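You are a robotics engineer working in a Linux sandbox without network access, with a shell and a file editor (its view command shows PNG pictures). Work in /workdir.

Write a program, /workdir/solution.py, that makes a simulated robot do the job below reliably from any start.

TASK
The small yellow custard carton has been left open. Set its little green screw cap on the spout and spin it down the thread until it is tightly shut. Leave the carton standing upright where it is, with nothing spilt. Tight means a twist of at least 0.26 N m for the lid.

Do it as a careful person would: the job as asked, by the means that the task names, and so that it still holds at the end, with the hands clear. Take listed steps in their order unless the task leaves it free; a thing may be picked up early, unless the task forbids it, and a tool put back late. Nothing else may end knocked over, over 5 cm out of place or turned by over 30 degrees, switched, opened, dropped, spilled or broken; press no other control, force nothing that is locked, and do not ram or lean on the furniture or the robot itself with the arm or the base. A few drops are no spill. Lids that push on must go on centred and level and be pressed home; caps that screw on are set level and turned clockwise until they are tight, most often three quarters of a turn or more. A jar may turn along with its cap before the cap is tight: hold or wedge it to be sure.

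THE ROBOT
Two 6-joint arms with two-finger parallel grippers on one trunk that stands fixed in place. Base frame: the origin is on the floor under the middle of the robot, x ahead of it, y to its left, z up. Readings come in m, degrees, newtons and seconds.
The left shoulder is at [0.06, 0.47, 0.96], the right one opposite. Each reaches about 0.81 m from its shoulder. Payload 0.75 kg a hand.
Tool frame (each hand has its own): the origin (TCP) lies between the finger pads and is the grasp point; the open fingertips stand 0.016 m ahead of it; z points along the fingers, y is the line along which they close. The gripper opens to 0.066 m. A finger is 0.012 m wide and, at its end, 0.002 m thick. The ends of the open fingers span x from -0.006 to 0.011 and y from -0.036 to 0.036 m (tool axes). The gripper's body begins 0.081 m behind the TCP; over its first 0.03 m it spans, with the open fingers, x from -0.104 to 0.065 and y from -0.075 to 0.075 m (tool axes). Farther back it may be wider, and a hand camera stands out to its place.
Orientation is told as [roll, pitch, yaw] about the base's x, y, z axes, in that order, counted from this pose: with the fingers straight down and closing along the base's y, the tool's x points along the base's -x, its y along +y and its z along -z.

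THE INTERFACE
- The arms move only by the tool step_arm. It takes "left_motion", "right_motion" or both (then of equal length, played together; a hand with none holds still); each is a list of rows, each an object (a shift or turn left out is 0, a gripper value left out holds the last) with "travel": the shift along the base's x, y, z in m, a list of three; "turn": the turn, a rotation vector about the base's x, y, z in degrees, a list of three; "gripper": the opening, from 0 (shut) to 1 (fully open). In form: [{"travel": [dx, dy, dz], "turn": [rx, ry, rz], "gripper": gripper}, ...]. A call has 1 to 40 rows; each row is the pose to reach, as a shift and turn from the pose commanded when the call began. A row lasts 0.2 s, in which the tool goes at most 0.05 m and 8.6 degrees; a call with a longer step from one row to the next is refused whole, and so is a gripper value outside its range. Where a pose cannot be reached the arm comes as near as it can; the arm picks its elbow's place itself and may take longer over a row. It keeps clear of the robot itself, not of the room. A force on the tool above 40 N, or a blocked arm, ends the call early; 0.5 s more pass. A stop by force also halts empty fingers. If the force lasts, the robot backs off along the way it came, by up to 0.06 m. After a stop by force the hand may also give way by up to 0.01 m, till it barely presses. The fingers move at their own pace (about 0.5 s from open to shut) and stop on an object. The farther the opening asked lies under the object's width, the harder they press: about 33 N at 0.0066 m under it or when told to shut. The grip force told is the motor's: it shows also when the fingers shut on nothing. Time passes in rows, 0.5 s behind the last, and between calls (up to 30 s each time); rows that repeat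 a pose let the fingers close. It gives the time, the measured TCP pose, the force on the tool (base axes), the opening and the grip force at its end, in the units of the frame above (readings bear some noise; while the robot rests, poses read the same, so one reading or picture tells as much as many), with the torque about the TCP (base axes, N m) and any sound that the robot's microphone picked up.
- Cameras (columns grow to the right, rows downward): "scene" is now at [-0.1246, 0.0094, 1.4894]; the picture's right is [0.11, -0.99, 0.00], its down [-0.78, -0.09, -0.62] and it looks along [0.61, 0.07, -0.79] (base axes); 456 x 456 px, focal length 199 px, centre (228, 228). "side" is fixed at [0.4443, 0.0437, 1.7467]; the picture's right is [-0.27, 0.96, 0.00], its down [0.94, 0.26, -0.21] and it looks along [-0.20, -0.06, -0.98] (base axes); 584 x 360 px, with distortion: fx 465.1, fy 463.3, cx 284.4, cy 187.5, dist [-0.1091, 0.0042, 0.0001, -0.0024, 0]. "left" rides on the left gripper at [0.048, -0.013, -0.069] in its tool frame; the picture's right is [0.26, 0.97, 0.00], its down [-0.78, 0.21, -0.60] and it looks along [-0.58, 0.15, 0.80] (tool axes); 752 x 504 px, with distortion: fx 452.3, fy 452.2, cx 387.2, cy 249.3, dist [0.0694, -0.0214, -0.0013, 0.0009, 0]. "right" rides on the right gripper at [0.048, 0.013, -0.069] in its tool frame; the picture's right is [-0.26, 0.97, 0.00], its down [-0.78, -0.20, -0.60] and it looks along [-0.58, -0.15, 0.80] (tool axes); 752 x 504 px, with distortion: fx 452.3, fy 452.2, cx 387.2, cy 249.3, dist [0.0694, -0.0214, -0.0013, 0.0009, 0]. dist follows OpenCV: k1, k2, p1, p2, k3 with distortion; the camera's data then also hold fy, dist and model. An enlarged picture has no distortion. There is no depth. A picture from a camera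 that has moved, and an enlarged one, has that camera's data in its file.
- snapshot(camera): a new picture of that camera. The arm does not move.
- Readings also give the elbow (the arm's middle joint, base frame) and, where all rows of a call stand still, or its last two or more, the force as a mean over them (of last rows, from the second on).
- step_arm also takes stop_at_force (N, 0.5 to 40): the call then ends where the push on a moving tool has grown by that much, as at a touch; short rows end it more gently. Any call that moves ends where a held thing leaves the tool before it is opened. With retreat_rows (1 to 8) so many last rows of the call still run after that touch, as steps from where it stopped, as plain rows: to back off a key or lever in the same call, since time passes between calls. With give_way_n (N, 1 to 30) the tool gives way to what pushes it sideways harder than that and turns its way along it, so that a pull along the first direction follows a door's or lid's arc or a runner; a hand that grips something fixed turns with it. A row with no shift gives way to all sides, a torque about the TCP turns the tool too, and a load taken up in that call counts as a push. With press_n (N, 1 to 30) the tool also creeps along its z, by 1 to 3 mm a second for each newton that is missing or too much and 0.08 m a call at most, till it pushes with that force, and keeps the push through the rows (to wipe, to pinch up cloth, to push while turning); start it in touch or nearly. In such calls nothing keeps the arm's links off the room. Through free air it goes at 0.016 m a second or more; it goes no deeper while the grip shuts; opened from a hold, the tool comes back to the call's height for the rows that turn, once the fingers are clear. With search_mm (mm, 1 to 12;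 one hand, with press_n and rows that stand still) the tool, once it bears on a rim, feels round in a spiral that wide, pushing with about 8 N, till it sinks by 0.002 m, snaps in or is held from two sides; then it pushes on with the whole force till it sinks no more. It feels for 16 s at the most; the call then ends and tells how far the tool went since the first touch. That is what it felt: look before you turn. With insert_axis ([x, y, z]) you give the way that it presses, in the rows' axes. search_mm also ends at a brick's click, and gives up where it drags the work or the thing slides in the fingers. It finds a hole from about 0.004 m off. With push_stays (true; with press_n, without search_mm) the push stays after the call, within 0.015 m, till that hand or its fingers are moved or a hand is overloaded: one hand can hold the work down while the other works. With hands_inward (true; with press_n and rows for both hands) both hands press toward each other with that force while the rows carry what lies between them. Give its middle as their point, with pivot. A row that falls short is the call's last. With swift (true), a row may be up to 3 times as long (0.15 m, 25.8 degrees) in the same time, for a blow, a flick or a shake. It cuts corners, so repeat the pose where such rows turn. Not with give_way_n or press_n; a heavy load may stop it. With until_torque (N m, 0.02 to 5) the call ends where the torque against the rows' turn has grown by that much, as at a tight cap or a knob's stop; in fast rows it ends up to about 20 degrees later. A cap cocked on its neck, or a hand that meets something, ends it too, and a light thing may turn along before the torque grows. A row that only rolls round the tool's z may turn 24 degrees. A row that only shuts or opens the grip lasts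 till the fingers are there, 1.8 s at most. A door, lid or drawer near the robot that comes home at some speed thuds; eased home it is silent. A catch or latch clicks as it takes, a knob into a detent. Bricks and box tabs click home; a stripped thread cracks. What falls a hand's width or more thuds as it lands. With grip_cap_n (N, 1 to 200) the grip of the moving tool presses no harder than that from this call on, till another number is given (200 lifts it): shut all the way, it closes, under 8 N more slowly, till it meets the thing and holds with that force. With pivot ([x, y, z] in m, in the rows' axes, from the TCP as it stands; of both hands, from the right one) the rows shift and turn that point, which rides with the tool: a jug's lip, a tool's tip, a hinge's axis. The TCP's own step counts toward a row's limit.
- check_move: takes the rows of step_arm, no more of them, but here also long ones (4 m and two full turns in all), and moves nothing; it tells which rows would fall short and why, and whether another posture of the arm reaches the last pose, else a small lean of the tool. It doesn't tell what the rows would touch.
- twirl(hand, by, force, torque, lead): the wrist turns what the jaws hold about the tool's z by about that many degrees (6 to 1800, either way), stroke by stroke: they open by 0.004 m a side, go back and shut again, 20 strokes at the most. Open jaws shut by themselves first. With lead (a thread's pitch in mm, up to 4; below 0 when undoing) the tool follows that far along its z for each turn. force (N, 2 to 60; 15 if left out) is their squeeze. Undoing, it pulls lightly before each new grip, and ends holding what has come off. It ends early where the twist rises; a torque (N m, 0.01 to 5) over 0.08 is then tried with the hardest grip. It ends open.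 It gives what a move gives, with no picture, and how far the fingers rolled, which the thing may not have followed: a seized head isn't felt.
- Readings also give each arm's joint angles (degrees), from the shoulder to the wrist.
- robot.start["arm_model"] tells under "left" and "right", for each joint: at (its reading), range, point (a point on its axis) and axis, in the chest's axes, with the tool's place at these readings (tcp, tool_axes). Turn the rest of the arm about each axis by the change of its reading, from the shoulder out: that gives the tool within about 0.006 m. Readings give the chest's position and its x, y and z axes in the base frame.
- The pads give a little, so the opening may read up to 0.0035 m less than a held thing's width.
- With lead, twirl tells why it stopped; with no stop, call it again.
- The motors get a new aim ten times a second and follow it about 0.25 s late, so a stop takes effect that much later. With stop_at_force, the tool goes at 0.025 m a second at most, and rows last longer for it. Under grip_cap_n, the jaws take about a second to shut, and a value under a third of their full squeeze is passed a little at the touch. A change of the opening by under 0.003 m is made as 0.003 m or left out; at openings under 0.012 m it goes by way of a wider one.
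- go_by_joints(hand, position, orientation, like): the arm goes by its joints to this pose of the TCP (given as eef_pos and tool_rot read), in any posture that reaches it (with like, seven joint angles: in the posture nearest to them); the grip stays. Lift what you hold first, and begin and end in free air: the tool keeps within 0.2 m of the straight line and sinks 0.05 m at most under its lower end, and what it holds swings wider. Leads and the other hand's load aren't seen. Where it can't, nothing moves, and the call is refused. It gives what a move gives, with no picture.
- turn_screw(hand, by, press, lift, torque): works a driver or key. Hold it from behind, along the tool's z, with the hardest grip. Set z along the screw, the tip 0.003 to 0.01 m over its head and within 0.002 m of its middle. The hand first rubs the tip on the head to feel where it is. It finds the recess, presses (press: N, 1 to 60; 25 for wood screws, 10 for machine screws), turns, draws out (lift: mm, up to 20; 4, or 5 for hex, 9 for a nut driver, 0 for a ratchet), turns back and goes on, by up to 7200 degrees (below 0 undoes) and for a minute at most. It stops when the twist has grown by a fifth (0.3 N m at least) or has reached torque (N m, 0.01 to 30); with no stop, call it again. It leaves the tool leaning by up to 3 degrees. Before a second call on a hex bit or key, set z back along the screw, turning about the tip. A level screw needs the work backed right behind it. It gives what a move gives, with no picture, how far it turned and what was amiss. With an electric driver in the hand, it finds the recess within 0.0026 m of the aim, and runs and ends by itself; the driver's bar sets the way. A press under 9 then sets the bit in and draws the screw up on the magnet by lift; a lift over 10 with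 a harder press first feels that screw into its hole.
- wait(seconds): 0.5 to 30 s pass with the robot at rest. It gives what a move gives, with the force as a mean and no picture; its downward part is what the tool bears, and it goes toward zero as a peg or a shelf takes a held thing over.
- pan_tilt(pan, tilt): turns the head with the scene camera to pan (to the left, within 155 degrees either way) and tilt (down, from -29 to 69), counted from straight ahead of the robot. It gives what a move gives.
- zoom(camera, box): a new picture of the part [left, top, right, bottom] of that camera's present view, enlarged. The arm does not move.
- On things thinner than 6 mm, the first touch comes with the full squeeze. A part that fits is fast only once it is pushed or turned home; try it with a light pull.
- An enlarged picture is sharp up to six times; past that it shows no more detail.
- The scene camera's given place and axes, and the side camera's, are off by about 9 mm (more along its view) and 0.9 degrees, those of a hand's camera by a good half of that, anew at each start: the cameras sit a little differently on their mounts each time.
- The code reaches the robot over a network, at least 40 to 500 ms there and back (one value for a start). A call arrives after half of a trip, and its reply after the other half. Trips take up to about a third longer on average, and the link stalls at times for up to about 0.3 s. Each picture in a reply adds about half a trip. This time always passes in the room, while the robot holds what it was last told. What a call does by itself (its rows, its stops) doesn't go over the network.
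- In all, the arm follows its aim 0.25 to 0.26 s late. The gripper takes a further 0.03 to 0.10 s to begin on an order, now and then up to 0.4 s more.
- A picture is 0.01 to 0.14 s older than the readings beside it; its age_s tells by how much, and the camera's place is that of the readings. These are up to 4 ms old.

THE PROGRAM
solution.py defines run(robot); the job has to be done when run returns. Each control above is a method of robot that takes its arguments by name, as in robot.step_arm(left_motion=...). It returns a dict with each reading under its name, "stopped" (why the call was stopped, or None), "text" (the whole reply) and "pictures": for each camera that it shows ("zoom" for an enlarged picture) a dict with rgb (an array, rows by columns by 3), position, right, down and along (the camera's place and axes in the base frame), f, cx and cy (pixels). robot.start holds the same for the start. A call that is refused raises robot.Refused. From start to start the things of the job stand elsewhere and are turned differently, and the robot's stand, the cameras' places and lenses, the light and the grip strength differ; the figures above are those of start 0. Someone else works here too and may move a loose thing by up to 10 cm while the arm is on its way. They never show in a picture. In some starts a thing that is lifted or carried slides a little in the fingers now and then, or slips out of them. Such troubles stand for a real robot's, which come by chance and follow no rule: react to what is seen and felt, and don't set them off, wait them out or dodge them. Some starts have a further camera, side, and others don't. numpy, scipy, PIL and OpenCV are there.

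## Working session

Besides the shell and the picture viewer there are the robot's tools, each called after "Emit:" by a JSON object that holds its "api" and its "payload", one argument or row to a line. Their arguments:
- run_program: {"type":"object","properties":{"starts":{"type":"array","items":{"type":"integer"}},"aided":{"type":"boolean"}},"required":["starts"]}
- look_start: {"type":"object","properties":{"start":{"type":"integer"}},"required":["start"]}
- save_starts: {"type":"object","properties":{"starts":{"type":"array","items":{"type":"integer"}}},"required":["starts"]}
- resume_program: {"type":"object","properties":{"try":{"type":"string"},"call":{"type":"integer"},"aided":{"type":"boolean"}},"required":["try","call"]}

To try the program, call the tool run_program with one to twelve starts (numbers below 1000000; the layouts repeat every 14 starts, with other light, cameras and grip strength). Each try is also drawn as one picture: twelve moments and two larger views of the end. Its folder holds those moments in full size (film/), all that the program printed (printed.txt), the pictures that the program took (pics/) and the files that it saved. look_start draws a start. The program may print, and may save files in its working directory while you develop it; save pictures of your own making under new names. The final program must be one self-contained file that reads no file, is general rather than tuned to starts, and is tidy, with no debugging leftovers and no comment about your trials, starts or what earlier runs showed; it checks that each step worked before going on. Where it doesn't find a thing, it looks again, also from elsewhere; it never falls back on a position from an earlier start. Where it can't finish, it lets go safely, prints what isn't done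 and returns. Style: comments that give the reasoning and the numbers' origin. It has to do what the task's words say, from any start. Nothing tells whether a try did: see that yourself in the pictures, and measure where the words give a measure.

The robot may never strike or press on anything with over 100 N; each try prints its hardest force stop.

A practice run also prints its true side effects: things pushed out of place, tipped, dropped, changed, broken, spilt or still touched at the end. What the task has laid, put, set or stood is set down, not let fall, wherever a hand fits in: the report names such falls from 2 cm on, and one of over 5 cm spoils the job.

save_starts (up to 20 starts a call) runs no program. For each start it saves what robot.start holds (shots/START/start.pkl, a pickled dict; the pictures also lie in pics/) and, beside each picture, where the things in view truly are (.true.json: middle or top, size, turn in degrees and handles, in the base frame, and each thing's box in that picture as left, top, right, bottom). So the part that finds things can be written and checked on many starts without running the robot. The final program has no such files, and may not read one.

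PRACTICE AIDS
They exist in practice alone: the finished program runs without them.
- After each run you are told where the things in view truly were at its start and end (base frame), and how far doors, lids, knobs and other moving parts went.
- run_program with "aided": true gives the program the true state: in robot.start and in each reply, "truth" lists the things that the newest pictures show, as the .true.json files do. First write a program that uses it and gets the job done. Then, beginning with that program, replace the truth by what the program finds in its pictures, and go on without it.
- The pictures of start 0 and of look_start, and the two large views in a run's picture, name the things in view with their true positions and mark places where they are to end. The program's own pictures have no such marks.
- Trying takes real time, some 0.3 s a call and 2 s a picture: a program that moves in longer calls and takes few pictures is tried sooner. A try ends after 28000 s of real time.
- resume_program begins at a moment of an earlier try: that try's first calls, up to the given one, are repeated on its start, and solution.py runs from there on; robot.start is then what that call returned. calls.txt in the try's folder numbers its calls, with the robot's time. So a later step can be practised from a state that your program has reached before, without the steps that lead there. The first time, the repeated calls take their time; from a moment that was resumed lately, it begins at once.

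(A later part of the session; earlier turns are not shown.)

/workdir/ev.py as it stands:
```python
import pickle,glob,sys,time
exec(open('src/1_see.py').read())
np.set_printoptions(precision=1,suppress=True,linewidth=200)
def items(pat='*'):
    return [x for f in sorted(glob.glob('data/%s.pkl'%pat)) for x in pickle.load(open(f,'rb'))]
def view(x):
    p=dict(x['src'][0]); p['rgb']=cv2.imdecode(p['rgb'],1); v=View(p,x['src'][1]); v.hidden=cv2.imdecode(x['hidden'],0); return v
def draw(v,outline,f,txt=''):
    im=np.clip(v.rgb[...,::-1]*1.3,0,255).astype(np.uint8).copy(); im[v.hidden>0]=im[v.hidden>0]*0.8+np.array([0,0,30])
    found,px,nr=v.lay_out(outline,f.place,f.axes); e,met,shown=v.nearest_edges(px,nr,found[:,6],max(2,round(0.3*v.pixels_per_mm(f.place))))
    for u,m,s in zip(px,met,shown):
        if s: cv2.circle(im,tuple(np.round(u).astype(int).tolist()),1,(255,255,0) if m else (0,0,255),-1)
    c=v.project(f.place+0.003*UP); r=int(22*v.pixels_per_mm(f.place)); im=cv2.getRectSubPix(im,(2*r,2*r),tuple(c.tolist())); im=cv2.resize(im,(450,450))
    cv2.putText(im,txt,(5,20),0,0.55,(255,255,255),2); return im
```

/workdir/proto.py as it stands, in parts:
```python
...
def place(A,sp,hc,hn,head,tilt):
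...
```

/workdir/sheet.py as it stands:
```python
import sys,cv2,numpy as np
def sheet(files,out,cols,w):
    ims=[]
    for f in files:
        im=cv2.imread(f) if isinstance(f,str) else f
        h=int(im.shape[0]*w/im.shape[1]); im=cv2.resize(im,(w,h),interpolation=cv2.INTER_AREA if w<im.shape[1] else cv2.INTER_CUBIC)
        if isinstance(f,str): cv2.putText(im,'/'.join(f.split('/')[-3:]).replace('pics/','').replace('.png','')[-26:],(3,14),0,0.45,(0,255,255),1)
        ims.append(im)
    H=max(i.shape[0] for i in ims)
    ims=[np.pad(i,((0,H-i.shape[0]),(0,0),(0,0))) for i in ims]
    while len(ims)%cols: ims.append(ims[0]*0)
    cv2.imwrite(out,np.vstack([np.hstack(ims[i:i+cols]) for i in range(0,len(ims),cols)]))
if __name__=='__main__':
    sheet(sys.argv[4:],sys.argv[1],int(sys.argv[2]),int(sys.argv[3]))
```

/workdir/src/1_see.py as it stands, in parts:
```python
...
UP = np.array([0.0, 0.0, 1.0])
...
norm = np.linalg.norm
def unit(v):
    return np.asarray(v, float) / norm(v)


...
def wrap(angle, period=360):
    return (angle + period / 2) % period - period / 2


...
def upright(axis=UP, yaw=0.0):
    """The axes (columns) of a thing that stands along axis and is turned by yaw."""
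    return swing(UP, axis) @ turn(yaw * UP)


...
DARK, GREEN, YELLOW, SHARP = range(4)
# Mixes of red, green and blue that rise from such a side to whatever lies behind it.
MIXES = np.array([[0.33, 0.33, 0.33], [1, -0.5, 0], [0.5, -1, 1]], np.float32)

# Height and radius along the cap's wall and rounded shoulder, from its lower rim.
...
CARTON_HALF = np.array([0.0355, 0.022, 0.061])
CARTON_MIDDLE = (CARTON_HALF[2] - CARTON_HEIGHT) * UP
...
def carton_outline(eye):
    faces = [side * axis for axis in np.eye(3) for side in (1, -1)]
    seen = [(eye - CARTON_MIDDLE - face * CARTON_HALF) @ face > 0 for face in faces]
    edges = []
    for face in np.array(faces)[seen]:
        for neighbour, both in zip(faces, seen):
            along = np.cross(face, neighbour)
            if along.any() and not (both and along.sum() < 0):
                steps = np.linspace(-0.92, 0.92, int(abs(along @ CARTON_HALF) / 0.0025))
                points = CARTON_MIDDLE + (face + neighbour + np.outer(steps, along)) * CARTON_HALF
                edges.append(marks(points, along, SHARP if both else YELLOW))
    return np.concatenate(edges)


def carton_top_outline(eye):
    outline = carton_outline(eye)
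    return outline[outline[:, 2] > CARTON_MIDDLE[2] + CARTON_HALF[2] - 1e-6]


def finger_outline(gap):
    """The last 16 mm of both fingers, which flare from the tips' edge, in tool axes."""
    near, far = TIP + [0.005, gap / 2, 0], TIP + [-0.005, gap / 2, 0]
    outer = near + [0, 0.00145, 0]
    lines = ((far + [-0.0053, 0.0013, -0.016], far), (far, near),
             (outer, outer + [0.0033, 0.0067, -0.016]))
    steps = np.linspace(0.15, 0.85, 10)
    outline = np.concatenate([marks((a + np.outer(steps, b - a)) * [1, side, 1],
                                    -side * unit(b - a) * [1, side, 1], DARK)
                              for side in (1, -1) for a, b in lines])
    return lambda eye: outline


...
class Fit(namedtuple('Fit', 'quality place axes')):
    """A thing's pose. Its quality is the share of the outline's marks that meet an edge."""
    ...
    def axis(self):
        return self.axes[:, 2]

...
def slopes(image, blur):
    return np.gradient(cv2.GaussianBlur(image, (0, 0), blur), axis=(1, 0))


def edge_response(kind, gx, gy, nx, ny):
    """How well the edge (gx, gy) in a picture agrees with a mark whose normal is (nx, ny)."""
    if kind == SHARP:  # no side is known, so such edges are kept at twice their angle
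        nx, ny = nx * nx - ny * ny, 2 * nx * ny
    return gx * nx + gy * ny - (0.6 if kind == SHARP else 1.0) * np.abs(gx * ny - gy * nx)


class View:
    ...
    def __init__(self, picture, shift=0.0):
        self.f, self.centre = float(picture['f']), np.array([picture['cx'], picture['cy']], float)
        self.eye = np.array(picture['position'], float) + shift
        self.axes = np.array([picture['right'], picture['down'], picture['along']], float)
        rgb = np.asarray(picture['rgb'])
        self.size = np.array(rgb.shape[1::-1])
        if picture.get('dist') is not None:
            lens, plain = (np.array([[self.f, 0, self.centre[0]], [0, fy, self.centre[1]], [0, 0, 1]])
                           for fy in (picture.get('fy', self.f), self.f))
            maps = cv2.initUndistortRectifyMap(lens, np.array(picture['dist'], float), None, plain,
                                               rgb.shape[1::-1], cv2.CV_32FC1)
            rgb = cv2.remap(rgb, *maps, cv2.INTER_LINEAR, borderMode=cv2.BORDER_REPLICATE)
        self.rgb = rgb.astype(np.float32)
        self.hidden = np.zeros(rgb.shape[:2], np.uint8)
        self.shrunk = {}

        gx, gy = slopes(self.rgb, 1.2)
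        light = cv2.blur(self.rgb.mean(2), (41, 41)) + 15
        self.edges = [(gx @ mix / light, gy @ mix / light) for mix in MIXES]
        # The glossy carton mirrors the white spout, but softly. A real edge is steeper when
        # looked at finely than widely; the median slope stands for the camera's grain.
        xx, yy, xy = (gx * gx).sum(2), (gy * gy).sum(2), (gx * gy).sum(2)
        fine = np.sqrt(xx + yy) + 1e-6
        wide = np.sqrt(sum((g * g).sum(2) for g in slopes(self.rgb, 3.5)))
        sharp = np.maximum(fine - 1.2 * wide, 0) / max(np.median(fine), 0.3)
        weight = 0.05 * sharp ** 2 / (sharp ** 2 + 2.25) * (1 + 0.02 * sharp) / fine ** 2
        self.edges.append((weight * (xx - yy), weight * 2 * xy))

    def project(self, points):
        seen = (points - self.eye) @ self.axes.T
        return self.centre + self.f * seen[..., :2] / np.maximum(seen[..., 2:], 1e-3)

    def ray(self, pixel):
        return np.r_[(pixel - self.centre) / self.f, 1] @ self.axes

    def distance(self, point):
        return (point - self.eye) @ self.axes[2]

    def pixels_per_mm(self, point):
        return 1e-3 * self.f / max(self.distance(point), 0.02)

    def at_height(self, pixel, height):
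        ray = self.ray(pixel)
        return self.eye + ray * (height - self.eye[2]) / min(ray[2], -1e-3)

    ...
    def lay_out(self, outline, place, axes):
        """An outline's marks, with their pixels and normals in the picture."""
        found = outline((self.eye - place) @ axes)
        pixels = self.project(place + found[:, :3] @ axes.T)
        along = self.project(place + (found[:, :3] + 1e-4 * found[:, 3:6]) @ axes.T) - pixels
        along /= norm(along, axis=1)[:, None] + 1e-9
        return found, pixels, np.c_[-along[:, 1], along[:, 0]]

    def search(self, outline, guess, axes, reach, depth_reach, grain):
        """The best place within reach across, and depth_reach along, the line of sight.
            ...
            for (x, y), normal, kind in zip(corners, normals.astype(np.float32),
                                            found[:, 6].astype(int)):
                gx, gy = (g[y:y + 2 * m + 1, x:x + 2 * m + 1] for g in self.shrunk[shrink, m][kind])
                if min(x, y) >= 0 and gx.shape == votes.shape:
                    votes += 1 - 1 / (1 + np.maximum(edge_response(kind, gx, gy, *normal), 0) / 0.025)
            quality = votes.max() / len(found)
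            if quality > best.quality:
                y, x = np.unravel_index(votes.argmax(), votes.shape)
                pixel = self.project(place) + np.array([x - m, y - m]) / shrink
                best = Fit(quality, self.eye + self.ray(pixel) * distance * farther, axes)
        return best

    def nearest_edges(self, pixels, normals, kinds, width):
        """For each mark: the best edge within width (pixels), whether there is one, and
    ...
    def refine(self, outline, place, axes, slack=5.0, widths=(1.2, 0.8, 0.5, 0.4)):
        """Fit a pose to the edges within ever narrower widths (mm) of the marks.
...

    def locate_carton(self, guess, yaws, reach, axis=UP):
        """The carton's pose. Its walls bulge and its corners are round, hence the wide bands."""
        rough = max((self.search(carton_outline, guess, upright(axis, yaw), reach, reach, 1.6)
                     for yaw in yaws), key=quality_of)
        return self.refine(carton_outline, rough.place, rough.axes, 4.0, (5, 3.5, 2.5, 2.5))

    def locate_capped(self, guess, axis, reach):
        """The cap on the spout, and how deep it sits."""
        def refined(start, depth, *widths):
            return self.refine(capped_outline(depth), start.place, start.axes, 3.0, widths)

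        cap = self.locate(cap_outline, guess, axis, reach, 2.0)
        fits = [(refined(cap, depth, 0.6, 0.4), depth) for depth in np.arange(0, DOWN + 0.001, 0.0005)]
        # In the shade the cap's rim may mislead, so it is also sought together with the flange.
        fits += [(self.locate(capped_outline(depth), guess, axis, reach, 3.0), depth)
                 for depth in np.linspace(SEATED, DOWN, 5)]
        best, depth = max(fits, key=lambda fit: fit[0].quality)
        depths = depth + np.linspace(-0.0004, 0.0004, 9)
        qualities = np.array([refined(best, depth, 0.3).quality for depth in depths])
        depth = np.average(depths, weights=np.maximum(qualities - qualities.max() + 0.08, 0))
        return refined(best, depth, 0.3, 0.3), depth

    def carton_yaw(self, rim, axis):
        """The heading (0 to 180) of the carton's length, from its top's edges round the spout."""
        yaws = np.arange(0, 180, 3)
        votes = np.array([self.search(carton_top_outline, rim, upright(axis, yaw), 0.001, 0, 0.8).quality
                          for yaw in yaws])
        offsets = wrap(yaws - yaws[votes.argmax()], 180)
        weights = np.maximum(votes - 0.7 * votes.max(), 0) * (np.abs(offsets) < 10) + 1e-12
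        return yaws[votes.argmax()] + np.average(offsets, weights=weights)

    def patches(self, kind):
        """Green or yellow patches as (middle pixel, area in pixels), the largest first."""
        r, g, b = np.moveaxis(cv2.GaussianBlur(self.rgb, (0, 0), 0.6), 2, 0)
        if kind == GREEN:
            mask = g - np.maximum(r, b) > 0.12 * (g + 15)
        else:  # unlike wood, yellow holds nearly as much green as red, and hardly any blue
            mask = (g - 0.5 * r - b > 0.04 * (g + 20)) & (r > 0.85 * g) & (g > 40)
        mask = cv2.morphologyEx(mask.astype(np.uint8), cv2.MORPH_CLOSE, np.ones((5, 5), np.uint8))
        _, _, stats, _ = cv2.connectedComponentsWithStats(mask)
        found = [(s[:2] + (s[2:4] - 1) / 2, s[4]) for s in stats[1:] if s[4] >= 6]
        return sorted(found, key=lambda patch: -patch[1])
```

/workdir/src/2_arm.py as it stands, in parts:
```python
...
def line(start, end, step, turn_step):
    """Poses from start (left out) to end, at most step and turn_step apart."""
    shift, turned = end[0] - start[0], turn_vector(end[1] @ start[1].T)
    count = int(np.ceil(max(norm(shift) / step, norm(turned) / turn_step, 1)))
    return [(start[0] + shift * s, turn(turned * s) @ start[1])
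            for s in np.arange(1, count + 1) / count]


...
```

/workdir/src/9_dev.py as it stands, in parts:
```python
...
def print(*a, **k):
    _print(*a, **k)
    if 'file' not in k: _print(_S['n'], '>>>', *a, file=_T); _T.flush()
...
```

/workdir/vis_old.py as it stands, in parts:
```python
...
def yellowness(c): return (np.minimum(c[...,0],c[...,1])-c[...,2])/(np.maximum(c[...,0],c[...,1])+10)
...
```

```bash
cd /workdir && python3 - <<'E'
s=open('src/1_see.py').read()
old=s[s.index("def carton_top_outline"):s.index("def finger_outline")]
new='''def carton_part(drop):
    """The carton's edges down to this far under its top."""
    def outline(eye):
        edges = carton_outline(eye)
        return edges[edges[:, 2] > CARTON_MIDDLE[2] + CARTON_HALF[2] - drop]
    return outline


'''
s=s.replace(old,new)
old=s[s.index("    def locate_carton"):s.index("    def locate_capped")]
new='''    def locate_carton(self, part, guess, yaws, reach, axis=UP):
        """The carton's pose, sought by the part of it that is sure to be in the picture.

        Its walls bulge and its corners are round, hence the wide bands.
        """
        rough = max((self.search(part, guess, upright(axis, yaw), reach, reach, 1.6)
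                     for yaw in yaws), key=quality_of)
        return self.refine(carton_outline, rough.place, rough.axes, 4.0, (5, 3.5, 2.5, 2.5))

'''
s=s.replace(old,new)
s=s.replace("""        yaws = np.arange(0, 180, 3)
        votes = np.array([self.search(carton_top_outline, rim, upright(axis, yaw), 0.001, 0, 0.8).quality
""","""        yaws, top = np.arange(0, 180, 3), carton_part(0.001)
        votes = np.array([self.search(top, rim, upright(axis, yaw), 0.001, 0, 0.8).quality
""")
open('src/1_see.py','w').write(s)
E
python3 - <<'E'
exec(open('ev.py').read())
for x in items():
    if x['name']=='locate_carton' and len(x['args'])==4:
        v=view(x)
        for drop in (0.03,0.045):
            f=v.locate_carton(carton_part(drop),*x['args']); print(x['run'],x['call'],drop,'%.2f (%.2f)'%(f.quality,x['q']),f.place*1e3,x['place']*1e3,f.axis[:2]*57.3,'%.0f'%f.yaw,x['carton'] and x['carton']['yaw'])
E
```

```text
020_start10 76 0.03 0.91 (0.94) [ 462.5  120.3 1019. ] [ 462.9  121.  1018.3] [0.6 2.8] 55 57.0
020_start10 76 0.045 0.91 (0.94) [ 462.5  120.3 1019. ] [ 462.9  121.  1018.3] [0.6 2.8] 55 57.0
020_start10 78 0.03 0.94 (0.94) [ 460.   121.8 1020.2] [ 460.   121.8 1020.2] [1.6 4.5] 56 57.0
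020_start10 78 0.045 0.94 (0.94) [ 460.   121.8 1020.2] [ 460.   121.8 1020.2] [1.6 4.5] 56 57.0
020_start10 80 0.03 0.82 (0.82) [ 457.1  120.7 1022.8] [ 457.   120.7 1022.8] [0.2 2.7] 57 57.0
020_start10 80 0.045 0.82 (0.82) [ 457.1  120.7 1022.8] [ 457.   120.7 1022.8] [0.2 2.7] 57 57.0
020_start8 142 0.03 0.23 (0.32) [ 436.4  214.1 1004.7] [ 440.2  218.3 1097. ] [-0.7  1.4] -132 47.0
020_start8 142 0.045 0.27 (0.32) [ 436.9  213.6 1007.3] [ 440.2  218.3 1097. ] [ 0.5 -0.1] -132 47.0
```

```bash
cd /workdir && python3 - <<'E'
exec(open('ev.py').read())
import sheet
L=[]
for x in items():
    if x['name']=='locate_carton' and len(x['args'])==4 and x['call'] in (142,76):
        v=view(x); f=v.locate_carton(carton_part(0.04),*x['args'])
        im=v.rgb[...,::-1].astype(np.uint8).copy(); found,px,nr=v.lay_out(carton_outline,f.place,f.axes); e,met,shown=v.nearest_edges(px,nr,found[:,6],max(2,round(1.2*v.pixels_per_mm(f.place))))
        print(shown.sum(),met.sum(),len(met))
        for u,m,s in zip(px,met,shown): cv2.circle(im,tuple(np.round(u).astype(int).tolist()),2,(255,255,0) if m else (0,0,255) if s else (255,0,255),-1)
        L.append(im[:300,150:600])
sheet.sheet(L,'v/a.png',2,600)
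E
```

```text
35 30 116
16 8 64
```

View /workdir/v/a.png

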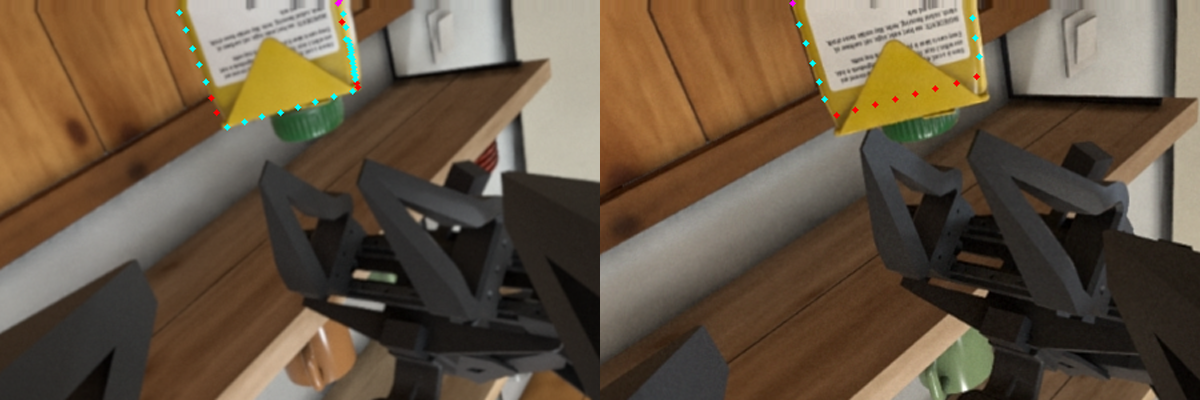

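```bash
cd /workdir && python3 - <<'E'
exec(open('ev.py').read())
for x in items():
    if x['name']=='locate_carton' and len(x['args'])==4 and x['call'] in (142,):
        v=view(x); g,y,r,a=x['args']; print(g*1e3,y,r,a,v.distance(g),v.project(g),v.pixels_per_mm(g))
        s=v.search(carton_part(0.04),g,upright(a,y[0]),r,r,1.6); print(s.quality,s.place*1e3,v.project(s.place))
        f=s
        for w in (5,3.5,2.5,2.5):
            f=v.refine(carton_outline,f.place,f.axes,4.0,(w,)); print(w,f.quality,f.place*1e3,v.project(f.place))
        s=v.search(carton_part(0.04),g-[0,0,.02],upright(a,y[0]),r,r,1.6); print(s.quality,s.place*1e3,v.project(s.place))
        found,px,nr=v.lay_out(carton_part(0.001),s.place+[0,0,.007],s.axes)
        for p,n in zip(px,nr):
            o=np.arange(-12,13,2); q=p+o[:,None]*n; gx,gy=(map_coordinates(e,q.T[::-1],order=1) for e in v.edges[YELLOW]); print((100*edge_response(YELLOW,gx,gy,*n)).round().astype(int), v.rgb[int(q[0,1]),int(q[0,0])],v.rgb[int(q[-1,1]),int(q[-1,0])])
E
```

```text
[ 430.7  204.8 1039.7] [np.float64(-131.95083681289054)] 0.055 [0. 0. 1.] 0.2120435297017441 [401.7 153.1] 2.133052588948107
0.5983369 [ 439.9  217.3 1008.9] [388.1  77.9]
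5 0.3333333333333333 [ 437.2  214.5 1007.5] [387.6  76.9]
3.5 0.26666666666666666 [ 436.7  213.7 1007.1] [387.1  76.6]
2.5 0.2 [ 437.   213.8 1007.1] [386.7  76.6]
2.5 0.3 [ 437.1  213.4 1004.6] [384.5  71.3]
0.5357952 [ 433.2  211.  1010.7] [390.9  86.7]
[ 2 -1 -1 -1 -1 -1  0 -1 -1 -1 -1 -1 -2] [138. 134. 126.] [110. 104.  98.]
[-7 -9  1  0  0  0 -1 -1  0  0 -1 -2 -2] [125. 119. 106.] [71. 75. 76.]
[-5 -7 -6 -5 -3  0  1  0  0 -1  0  0  0] [62. 65. 28.] [72. 77. 79.]
[ 0  1  0 -1 -1  0  5 11  7  1 -1 -1 -1] [69. 80. 24.] [72. 72. 78.]
[ 3 -1 -1  1  2  5  8 -6 -6  1 -1 -2 -2] [127. 108.  32.] [55. 50. 43.]
[ 6  4 -2 -6 -6 -1  4  6  3 -2 -3 -1  0] [118.  89.   3.] [60. 43. 29.]
[ 7  4  0  0 -1 -1 -2 -3 -4 -2  1 -1 -4] [164. 140.  64.] [67. 52. 35.]
[ 2  3  0 -1 -2 -3 -1  1  0  1  1  1  0] [193. 164.  80.] [81. 60. 41.]
```

```bash
cd /workdir && cat > ev2.py <<'E'
exec(open('ev.py').read())
X=items()
for mix in ([0.5,-1,1],[0.5,-1,0.7],[0.5,-1,0.5],[0.6,-1.3,0.8],[0.3,-1,0.7]):
    MIXES[YELLOW]=mix; out=[]; ye=[]
    for x in X:
        if x['name']=='locate_carton':
            v=view(x); f=v.locate_carton(carton_part(0.04) if len(x['args'])==4 else carton_outline,*x['args'])
            out.append('%.2f/%.0f/%.0f'%(f.quality,norm(f.place-x['place'])*1e3 if x['call']!=142 else f.place[2]*1e3,wrap(f.yaw-x['carton']['yaw'],180)))
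    for x in [x for x in X if x['name']=='carton_yaw' and x['carton']][::3]:
        ye.append(wrap(view(x).carton_yaw(*x['args'])-x['carton']['yaw'],180))
    print(mix,' '.join(out),np.percentile(ye,[0,10,50,90,100]))
E
python3 ev2.py
```

```text
[0.5, -1, 1] 0.69/1/5 0.80/1/-4 0.92/1/-5 0.78/0/1 0.72/0/2 0.72/0/2 0.91/1/-2 0.94/0/-1 0.82/0/0 0.67/0/2 0.27/1007/1 0.80/1/-1 [-7.1 -3.4 -0.5  3.4  3.8]
[0.5, -1, 0.7] 0.70/7/4 0.77/1/-3 0.86/2/-5 0.75/1/1 0.72/1/2 0.72/1/2 0.94/2/-2 0.94/1/-1 0.88/0/0 0.68/1/1 0.27/1008/1 0.72/10/-1 [-6.7 -3.6 -0.3  3.3  3.9]
[0.5, -1, 0.5] 0.70/7/5 0.84/22/-3 0.92/6/-4 0.78/0/0 0.72/4/2 0.70/4/2 0.28/44/-2 1.00/2/-2 0.97/0/0 0.64/9/7 0.23/1006/1 0.74/14/-0 [-6.7 -3.6 -0.3  3.3  3.8]
[0.6, -1.3, 0.8] 0.69/7/5 0.74/24/-3 0.97/3/-5 0.77/1/0 0.74/2/2 0.73/2/2 0.32/26/-2 1.00/2/-2 0.97/1/0 0.62/6/3 0.23/1008/1 0.73/12/-1 [-6.8 -3.5 -0.4  3.2  3.8]
[0.3, -1, 0.7] 0.70/7/4 0.85/21/-3 0.92/4/-4 0.80/0/0 0.75/3/2 0.71/3/2 0.24/42/-2 1.00/2/-2 0.97/1/0 0.60/9/6 0.57/1011/2 0.77/12/-0 [-6.8 -3.6 -0.3  3.1  3.7]
```

```bash
cd /workdir && python3 - <<'E'
s=open('src/1_see.py').read()
s=s.replace('''# Mixes of red, green and blue that rise from such a side to whatever lies behind it.
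MIXES = np.array([[0.33, 0.33, 0.33], [1, -0.5, 0], [0.5, -1, 1]], np.float32)
''','''# Mixes of red, green and blue that rise from a dark or a green side to whatever lies behind it.
MIXES = np.array([[0.33, 0.33, 0.33], [1, -0.5, 0]], np.float32)
''')
s=s.replace('''def edge_response(''','''def yellowness(rgb):
    """Unlike wood, yellow holds nearly as much green as red, and hardly any blue."""
    r, g, b = np.moveaxis(cv2.GaussianBlur(rgb, (0, 0), 0.6), 2, 0)
    return (g - 0.5 * r - b) / (g + 20)


def edge_response(''')
s=s.replace('''        self.edges = [(gx @ mix / light, gy @ mix / light) for mix in MIXES]
''','''        self.edges = [(gx @ mix / light, gy @ mix / light) for mix in MIXES]
        self.edges.append(slopes(-yellowness(self.rgb), 1.0))
''')
s=s.replace('''        else:  # unlike wood, yellow holds nearly as much green as red, and hardly any blue
            mask = (g - 0.5 * r - b > 0.04 * (g + 20)) & (r > 0.85 * g) & (g > 40)
''','''        else:
            mask = (yellowness(self.rgb) > 0.04) & (r > 0.85 * g) & (g > 40)
''')
open('src/1_see.py','w').write(s)
E
sed -i 's/^for mix in .*/for mix in [0]:/; s/MIXES\[YELLOW\]=mix; //' ev2.py; python3 ev2.py; python3 - <<'E'
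exec(open('/workdir/ev.py').read())
for x in items():
    if x['name']=='locate_carton' and len(x['args'])==3:
        v=view(x); f=v.locate_carton(carton_outline,*x['args']); t=np.array(x['carton']['centre'][:2])*1e3
        print(x['run'],x['call'],v.at_height(v.project(f.place),1.023)[:2]*1e3-t,v.at_height(v.project(x['place']),1.023)[:2]*1e3-t)
E
```

```text
0 0.69/8/5 0.75/26/-3 0.92/3/-5 0.75/6/0 0.75/0/2 0.75/0/2 0.89/2/-2 0.91/1/-2 0.94/1/1 0.67/4/1 0.30/1009/1 0.70/18/-1 [-7.2 -3.4 -0.5  3.2  3.7]
019_start2 6 [-0.3  3.8] [-11.3   2.3]
019_start2 50 [-19834.5 -65554.9] [-20244.7 -69576.3]
019_start2 52 [ -8424.9 -65974.2] [ -8207.7 -66026.4]
020_start1 11 [18.6 -0.5] [18.  -0.6]
020_start10 9 [8.8 1.5] [8.8 1.4]
020_start10 36 [8.7 1.5] [8.7 1.4]
020_start8 6 [21.1 -3.4] [19.4 -3.5]
020_start9 6 [-2.7 -0.3] [-4.2  0.2]
```

```bash
cd /workdir && python3 - <<'E'
exec(open('ev.py').read())
import sheet
L=[]
for x in items():
    if x['name']=='locate_carton' and x['call'] in (142,):
        v=view(x); g,y,r,a=x['args']; s=v.search(carton_part(0.04),g,upright(a,y[0]),r,r,1.6); print(s.quality,s.place*1e3)
        for im in (v.rgb[...,::-1].astype(np.uint8), cv2.cvtColor(np.clip(yellowness(v.rgb)*250+140,0,255).astype(np.uint8),cv2.COLOR_GRAY2BGR)):
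            im=cv2.resize(im[:150,270:470],None,fx=3,fy=3,interpolation=cv2.INTER_CUBIC)
            found,px,nr=v.lay_out(carton_outline,s.place,s.axes)
            for u,n in zip(px,nr):
                u=(u-[270,0]+0.5)*3; cv2.circle(im,tuple(np.round(u).astype(int).tolist()),2,(0,0,255),-1); cv2.line(im,tuple(np.round(u).astype(int).tolist()),tuple(np.round(u+n*10).astype(int).tolist()),(0,0,255))
            L.append(im)
sheet.sheet(L,'v/a.png',2,600)
E
```

```text
0.61349404 [ 439.9  217.3 1008.9]
```

View /workdir/v/a.png

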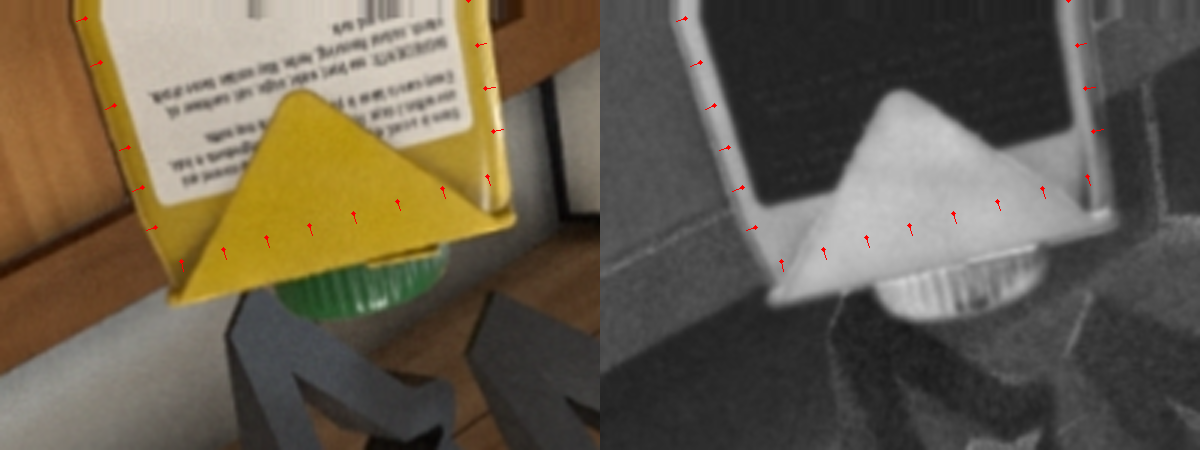

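```bash
cd /workdir && python3 - <<'E'
s=open('src/1_see.py').read()
s=s.replace("    return (g - 0.5 * r - b) / (g + 20)","    return (np.minimum(g, r) - 0.5 * r - b) / (g + 20)")
s=s.replace("mask = (yellowness(self.rgb) > 0.04) & (r > 0.85 * g) & (g > 40)","mask = (yellowness(self.rgb) > 0.04) & (g > 40)")
s=s.replace("""                steps = np.linspace(-0.92, 0.92, int(abs(along @ CARTON_HALF) / 0.0025))
""","""                seen_length = 2 * abs(along @ CARTON_HALF) * norm(np.cross(along, unit(eye)))
                steps = np.linspace(-0.92, 0.92, 2 + int(seen_length / 0.004))
""")
open('src/1_see.py','w').write(s)
E
python3 ev2.py;  python3 - <<'E'
exec(open('/workdir/ev.py').read())
for x in items():
    if x['name']=='locate_carton' and len(x['args'])==3 and x['call']<45:
        v=view(x); f=v.locate_carton(carton_outline,*x['args']); t=np.array(x['carton']['centre'][:2])*1e3
        print(x['run'],x['call'],v.at_height(v.project(f.place),1.023)[:2]*1e3-t,v.at_height(v.project(x['place']),1.023)[:2]*1e3-t)
E
```

```text
0 0.72/8/4 0.76/26/-3 0.93/3/-5 0.74/5/1 0.75/1/2 0.75/1/2 0.85/2/-2 0.95/1/-2 0.90/1/1 0.67/4/1 0.37/1008/1 0.74/7/-1 [-6.5 -3.2 -0.8  3.4  3.7]
019_start2 6 [-0.6  3.6] [-11.3   2.3]
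020_start1 11 [18.6 -0.1] [18.  -0.6]
020_start10 9 [8.8 1.5] [8.8 1.4]
020_start10 36 [8.8 1.5] [8.7 1.4]
020_start8 6 [21.2 -3.4] [19.4 -3.5]
020_start9 6 [-3.6  0.2] [-4.2  0.2]
```

```bash
cd /workdir && python3 - <<'E'
s=open('src/1_see.py').read()
s=s.replace("""                pixel = self.project(place) + np.array([x - m, y - m]) / shrink
                best = Fit(quality, self.eye + self.ray(pixel) * distance * farther, axes)
""","""                pixel_size = 1e-3 / shrink / self.pixels_per_mm(place + axes @ found[:, :3].mean(0))
                best = Fit(quality, place + pixel_size * np.array([x - m, y - m]) @ self.axes[:2], axes)
""")
open('src/1_see.py','w').write(s)
E
python3 ev2.py;  python3 - <<'E'
exec(open('/workdir/ev.py').read())
for x in items():
    if x['name']=='locate_carton' and len(x['args'])==3 and x['call']<45:
        v=view(x); f=v.locate_carton(carton_outline,*x['args']); t=np.array(x['carton']['centre'][:2])*1e3
        print(x['run'],x['call'],v.at_height(v.project(f.place),1.023)[:2]*1e3-t,v.at_height(v.project(x['place']),1.023)[:2]*1e3-t)
E
```

```text
0 0.71/8/4 0.21/31/1 0.64/23/-4 0.76/6/0 0.75/1/2 0.75/1/2 0.88/2/-2 0.95/1/-2 0.90/1/1 0.68/4/1 0.82/1012/4 0.74/13/-1 [-6.5 -3.2 -0.8  3.4  3.7]
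019_start2 6 [-0.6  3.6] [-11.3   2.3]
020_start1 11 [18.6 -0.4] [18.  -0.6]
020_start10 9 [8.8 1.5] [8.8 1.4]
020_start10 36 [8.8 1.5] [8.7 1.4]
020_start8 6 [21.2 -3.3] [19.4 -3.5]
020_start9 6 [-3.1 -0.1] [-4.2  0.2]
```

```bash
cd /workdir && grep -A14 hold_carton runs/019_start2/trace.txt | cut -c1-130 | head -14; python3 - <<'E'
exec(open('ev.py').read())
import sheet
L=[]
for x in items('019*'):
    if x['name']=='locate_carton' and x['call']>45:
        v=view(x); a=x['args']; f=v.locate_carton(carton_part(0.04),*a); print(x['call'],a[0]*1e3,a[1:],f.quality,f.place*1e3,x['place']*1e3)
        im=v.rgb[...,::-1].astype(np.uint8).copy(); found,px,nr=v.lay_out(carton_outline,f.place,f.axes); e,met,shown=v.nearest_edges(px,nr,found[:,6],max(2,round(1.2*v.pixels_per_mm(f.place))))
        for u,m,s in zip(px,met,shown): cv2.circle(im,tuple(np.round(u).astype(int).tolist()),3,(255,255,0) if m else (0,0,255) if s else (255,0,255),-1)
        L.append(im)
sheet.sheet(L[:3],'v/a.png',3,480)
E
```

```text
44 == hold_carton 90.0
45   L settle [ 439.1  105.2 1042.1] [-77  34  -4] err [-1.2 -0.8 -1.9]
46     locate_capped q0.52 [ 436.8  101.7 1012.6] [ 2.9 -2.5]  depth 4.7 lid [ 438  100 1024] y62 t0 cus [438 100 956] y89 t0
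46     yaw 90
47   R grip [ 297.2 -424.3 1129.3] [20 26  1] gap 66.0 eff [-0.1 -0.7  0.4  0.  -0.2] -0.04 lid [ 438  100 1024] y62 t0 cus [438 1
48   R go_by_joints [ 438.9  -83.  1061.3] [76 87 14] gap 66.0 eff [-0.7  1.9 -2.3 -0.1 -0.4] 0.01 lid [ 438  100 1024] y62 t0 cus
49   R settle [439.6 -35.3 987.7] [79 88 11] err [-0.6 -2.1 -0.6]
50     locate_carton q0.79 [ 478.2   87.5 1032.6] [ 3.6 -7.8] yaw 85  lid [ 438  100 1024] y62 t0 cus [438 100 956] y89 t0
51   R settle [475.2   2.6 988.6] [-60  83 150] err [-0.8 -0.8 -2.4]
52     locate_carton q0.91 [ 472.8   75.7 1047.8] [ 3.9 -6.4] yaw 84  lid [ 438  100 1024] y62 t0 cus [438 100 956] y89 t0
56   R settle [ 469.4   25.8 1011. ] [-46  84 136] err [-1.1  0.2  0. ]
57   R settle [ 471.    57.1 1014.5] [-48  84 138] err [0.5 1.6 1.2]
58   R grip [ 470.2   57.5 1014.8] [-49  84 140] gap 47.4 eff [-1.   1.3 -1.5 -0.1 -0.4] -0.20 lid [ 448  100 1025] y64 t4 cus [44
58 == turn_cap -49.0 -114.0 35 5
50 [ 440.   100.7 1016.7] [[np.float64(90.08947353762005)], 0.03] 0.38636363636363635 [ 435.8  110.5 1043.7] [ 478.2   87.5 1032.6]
52 [ 478.2   87.5 1032.6] [[np.float64(85.34191846295617)], 0.015] 0.9302325581395349 [ 473.7   77.9 1049.6] [ 472.8   75.7 1047.8]
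```

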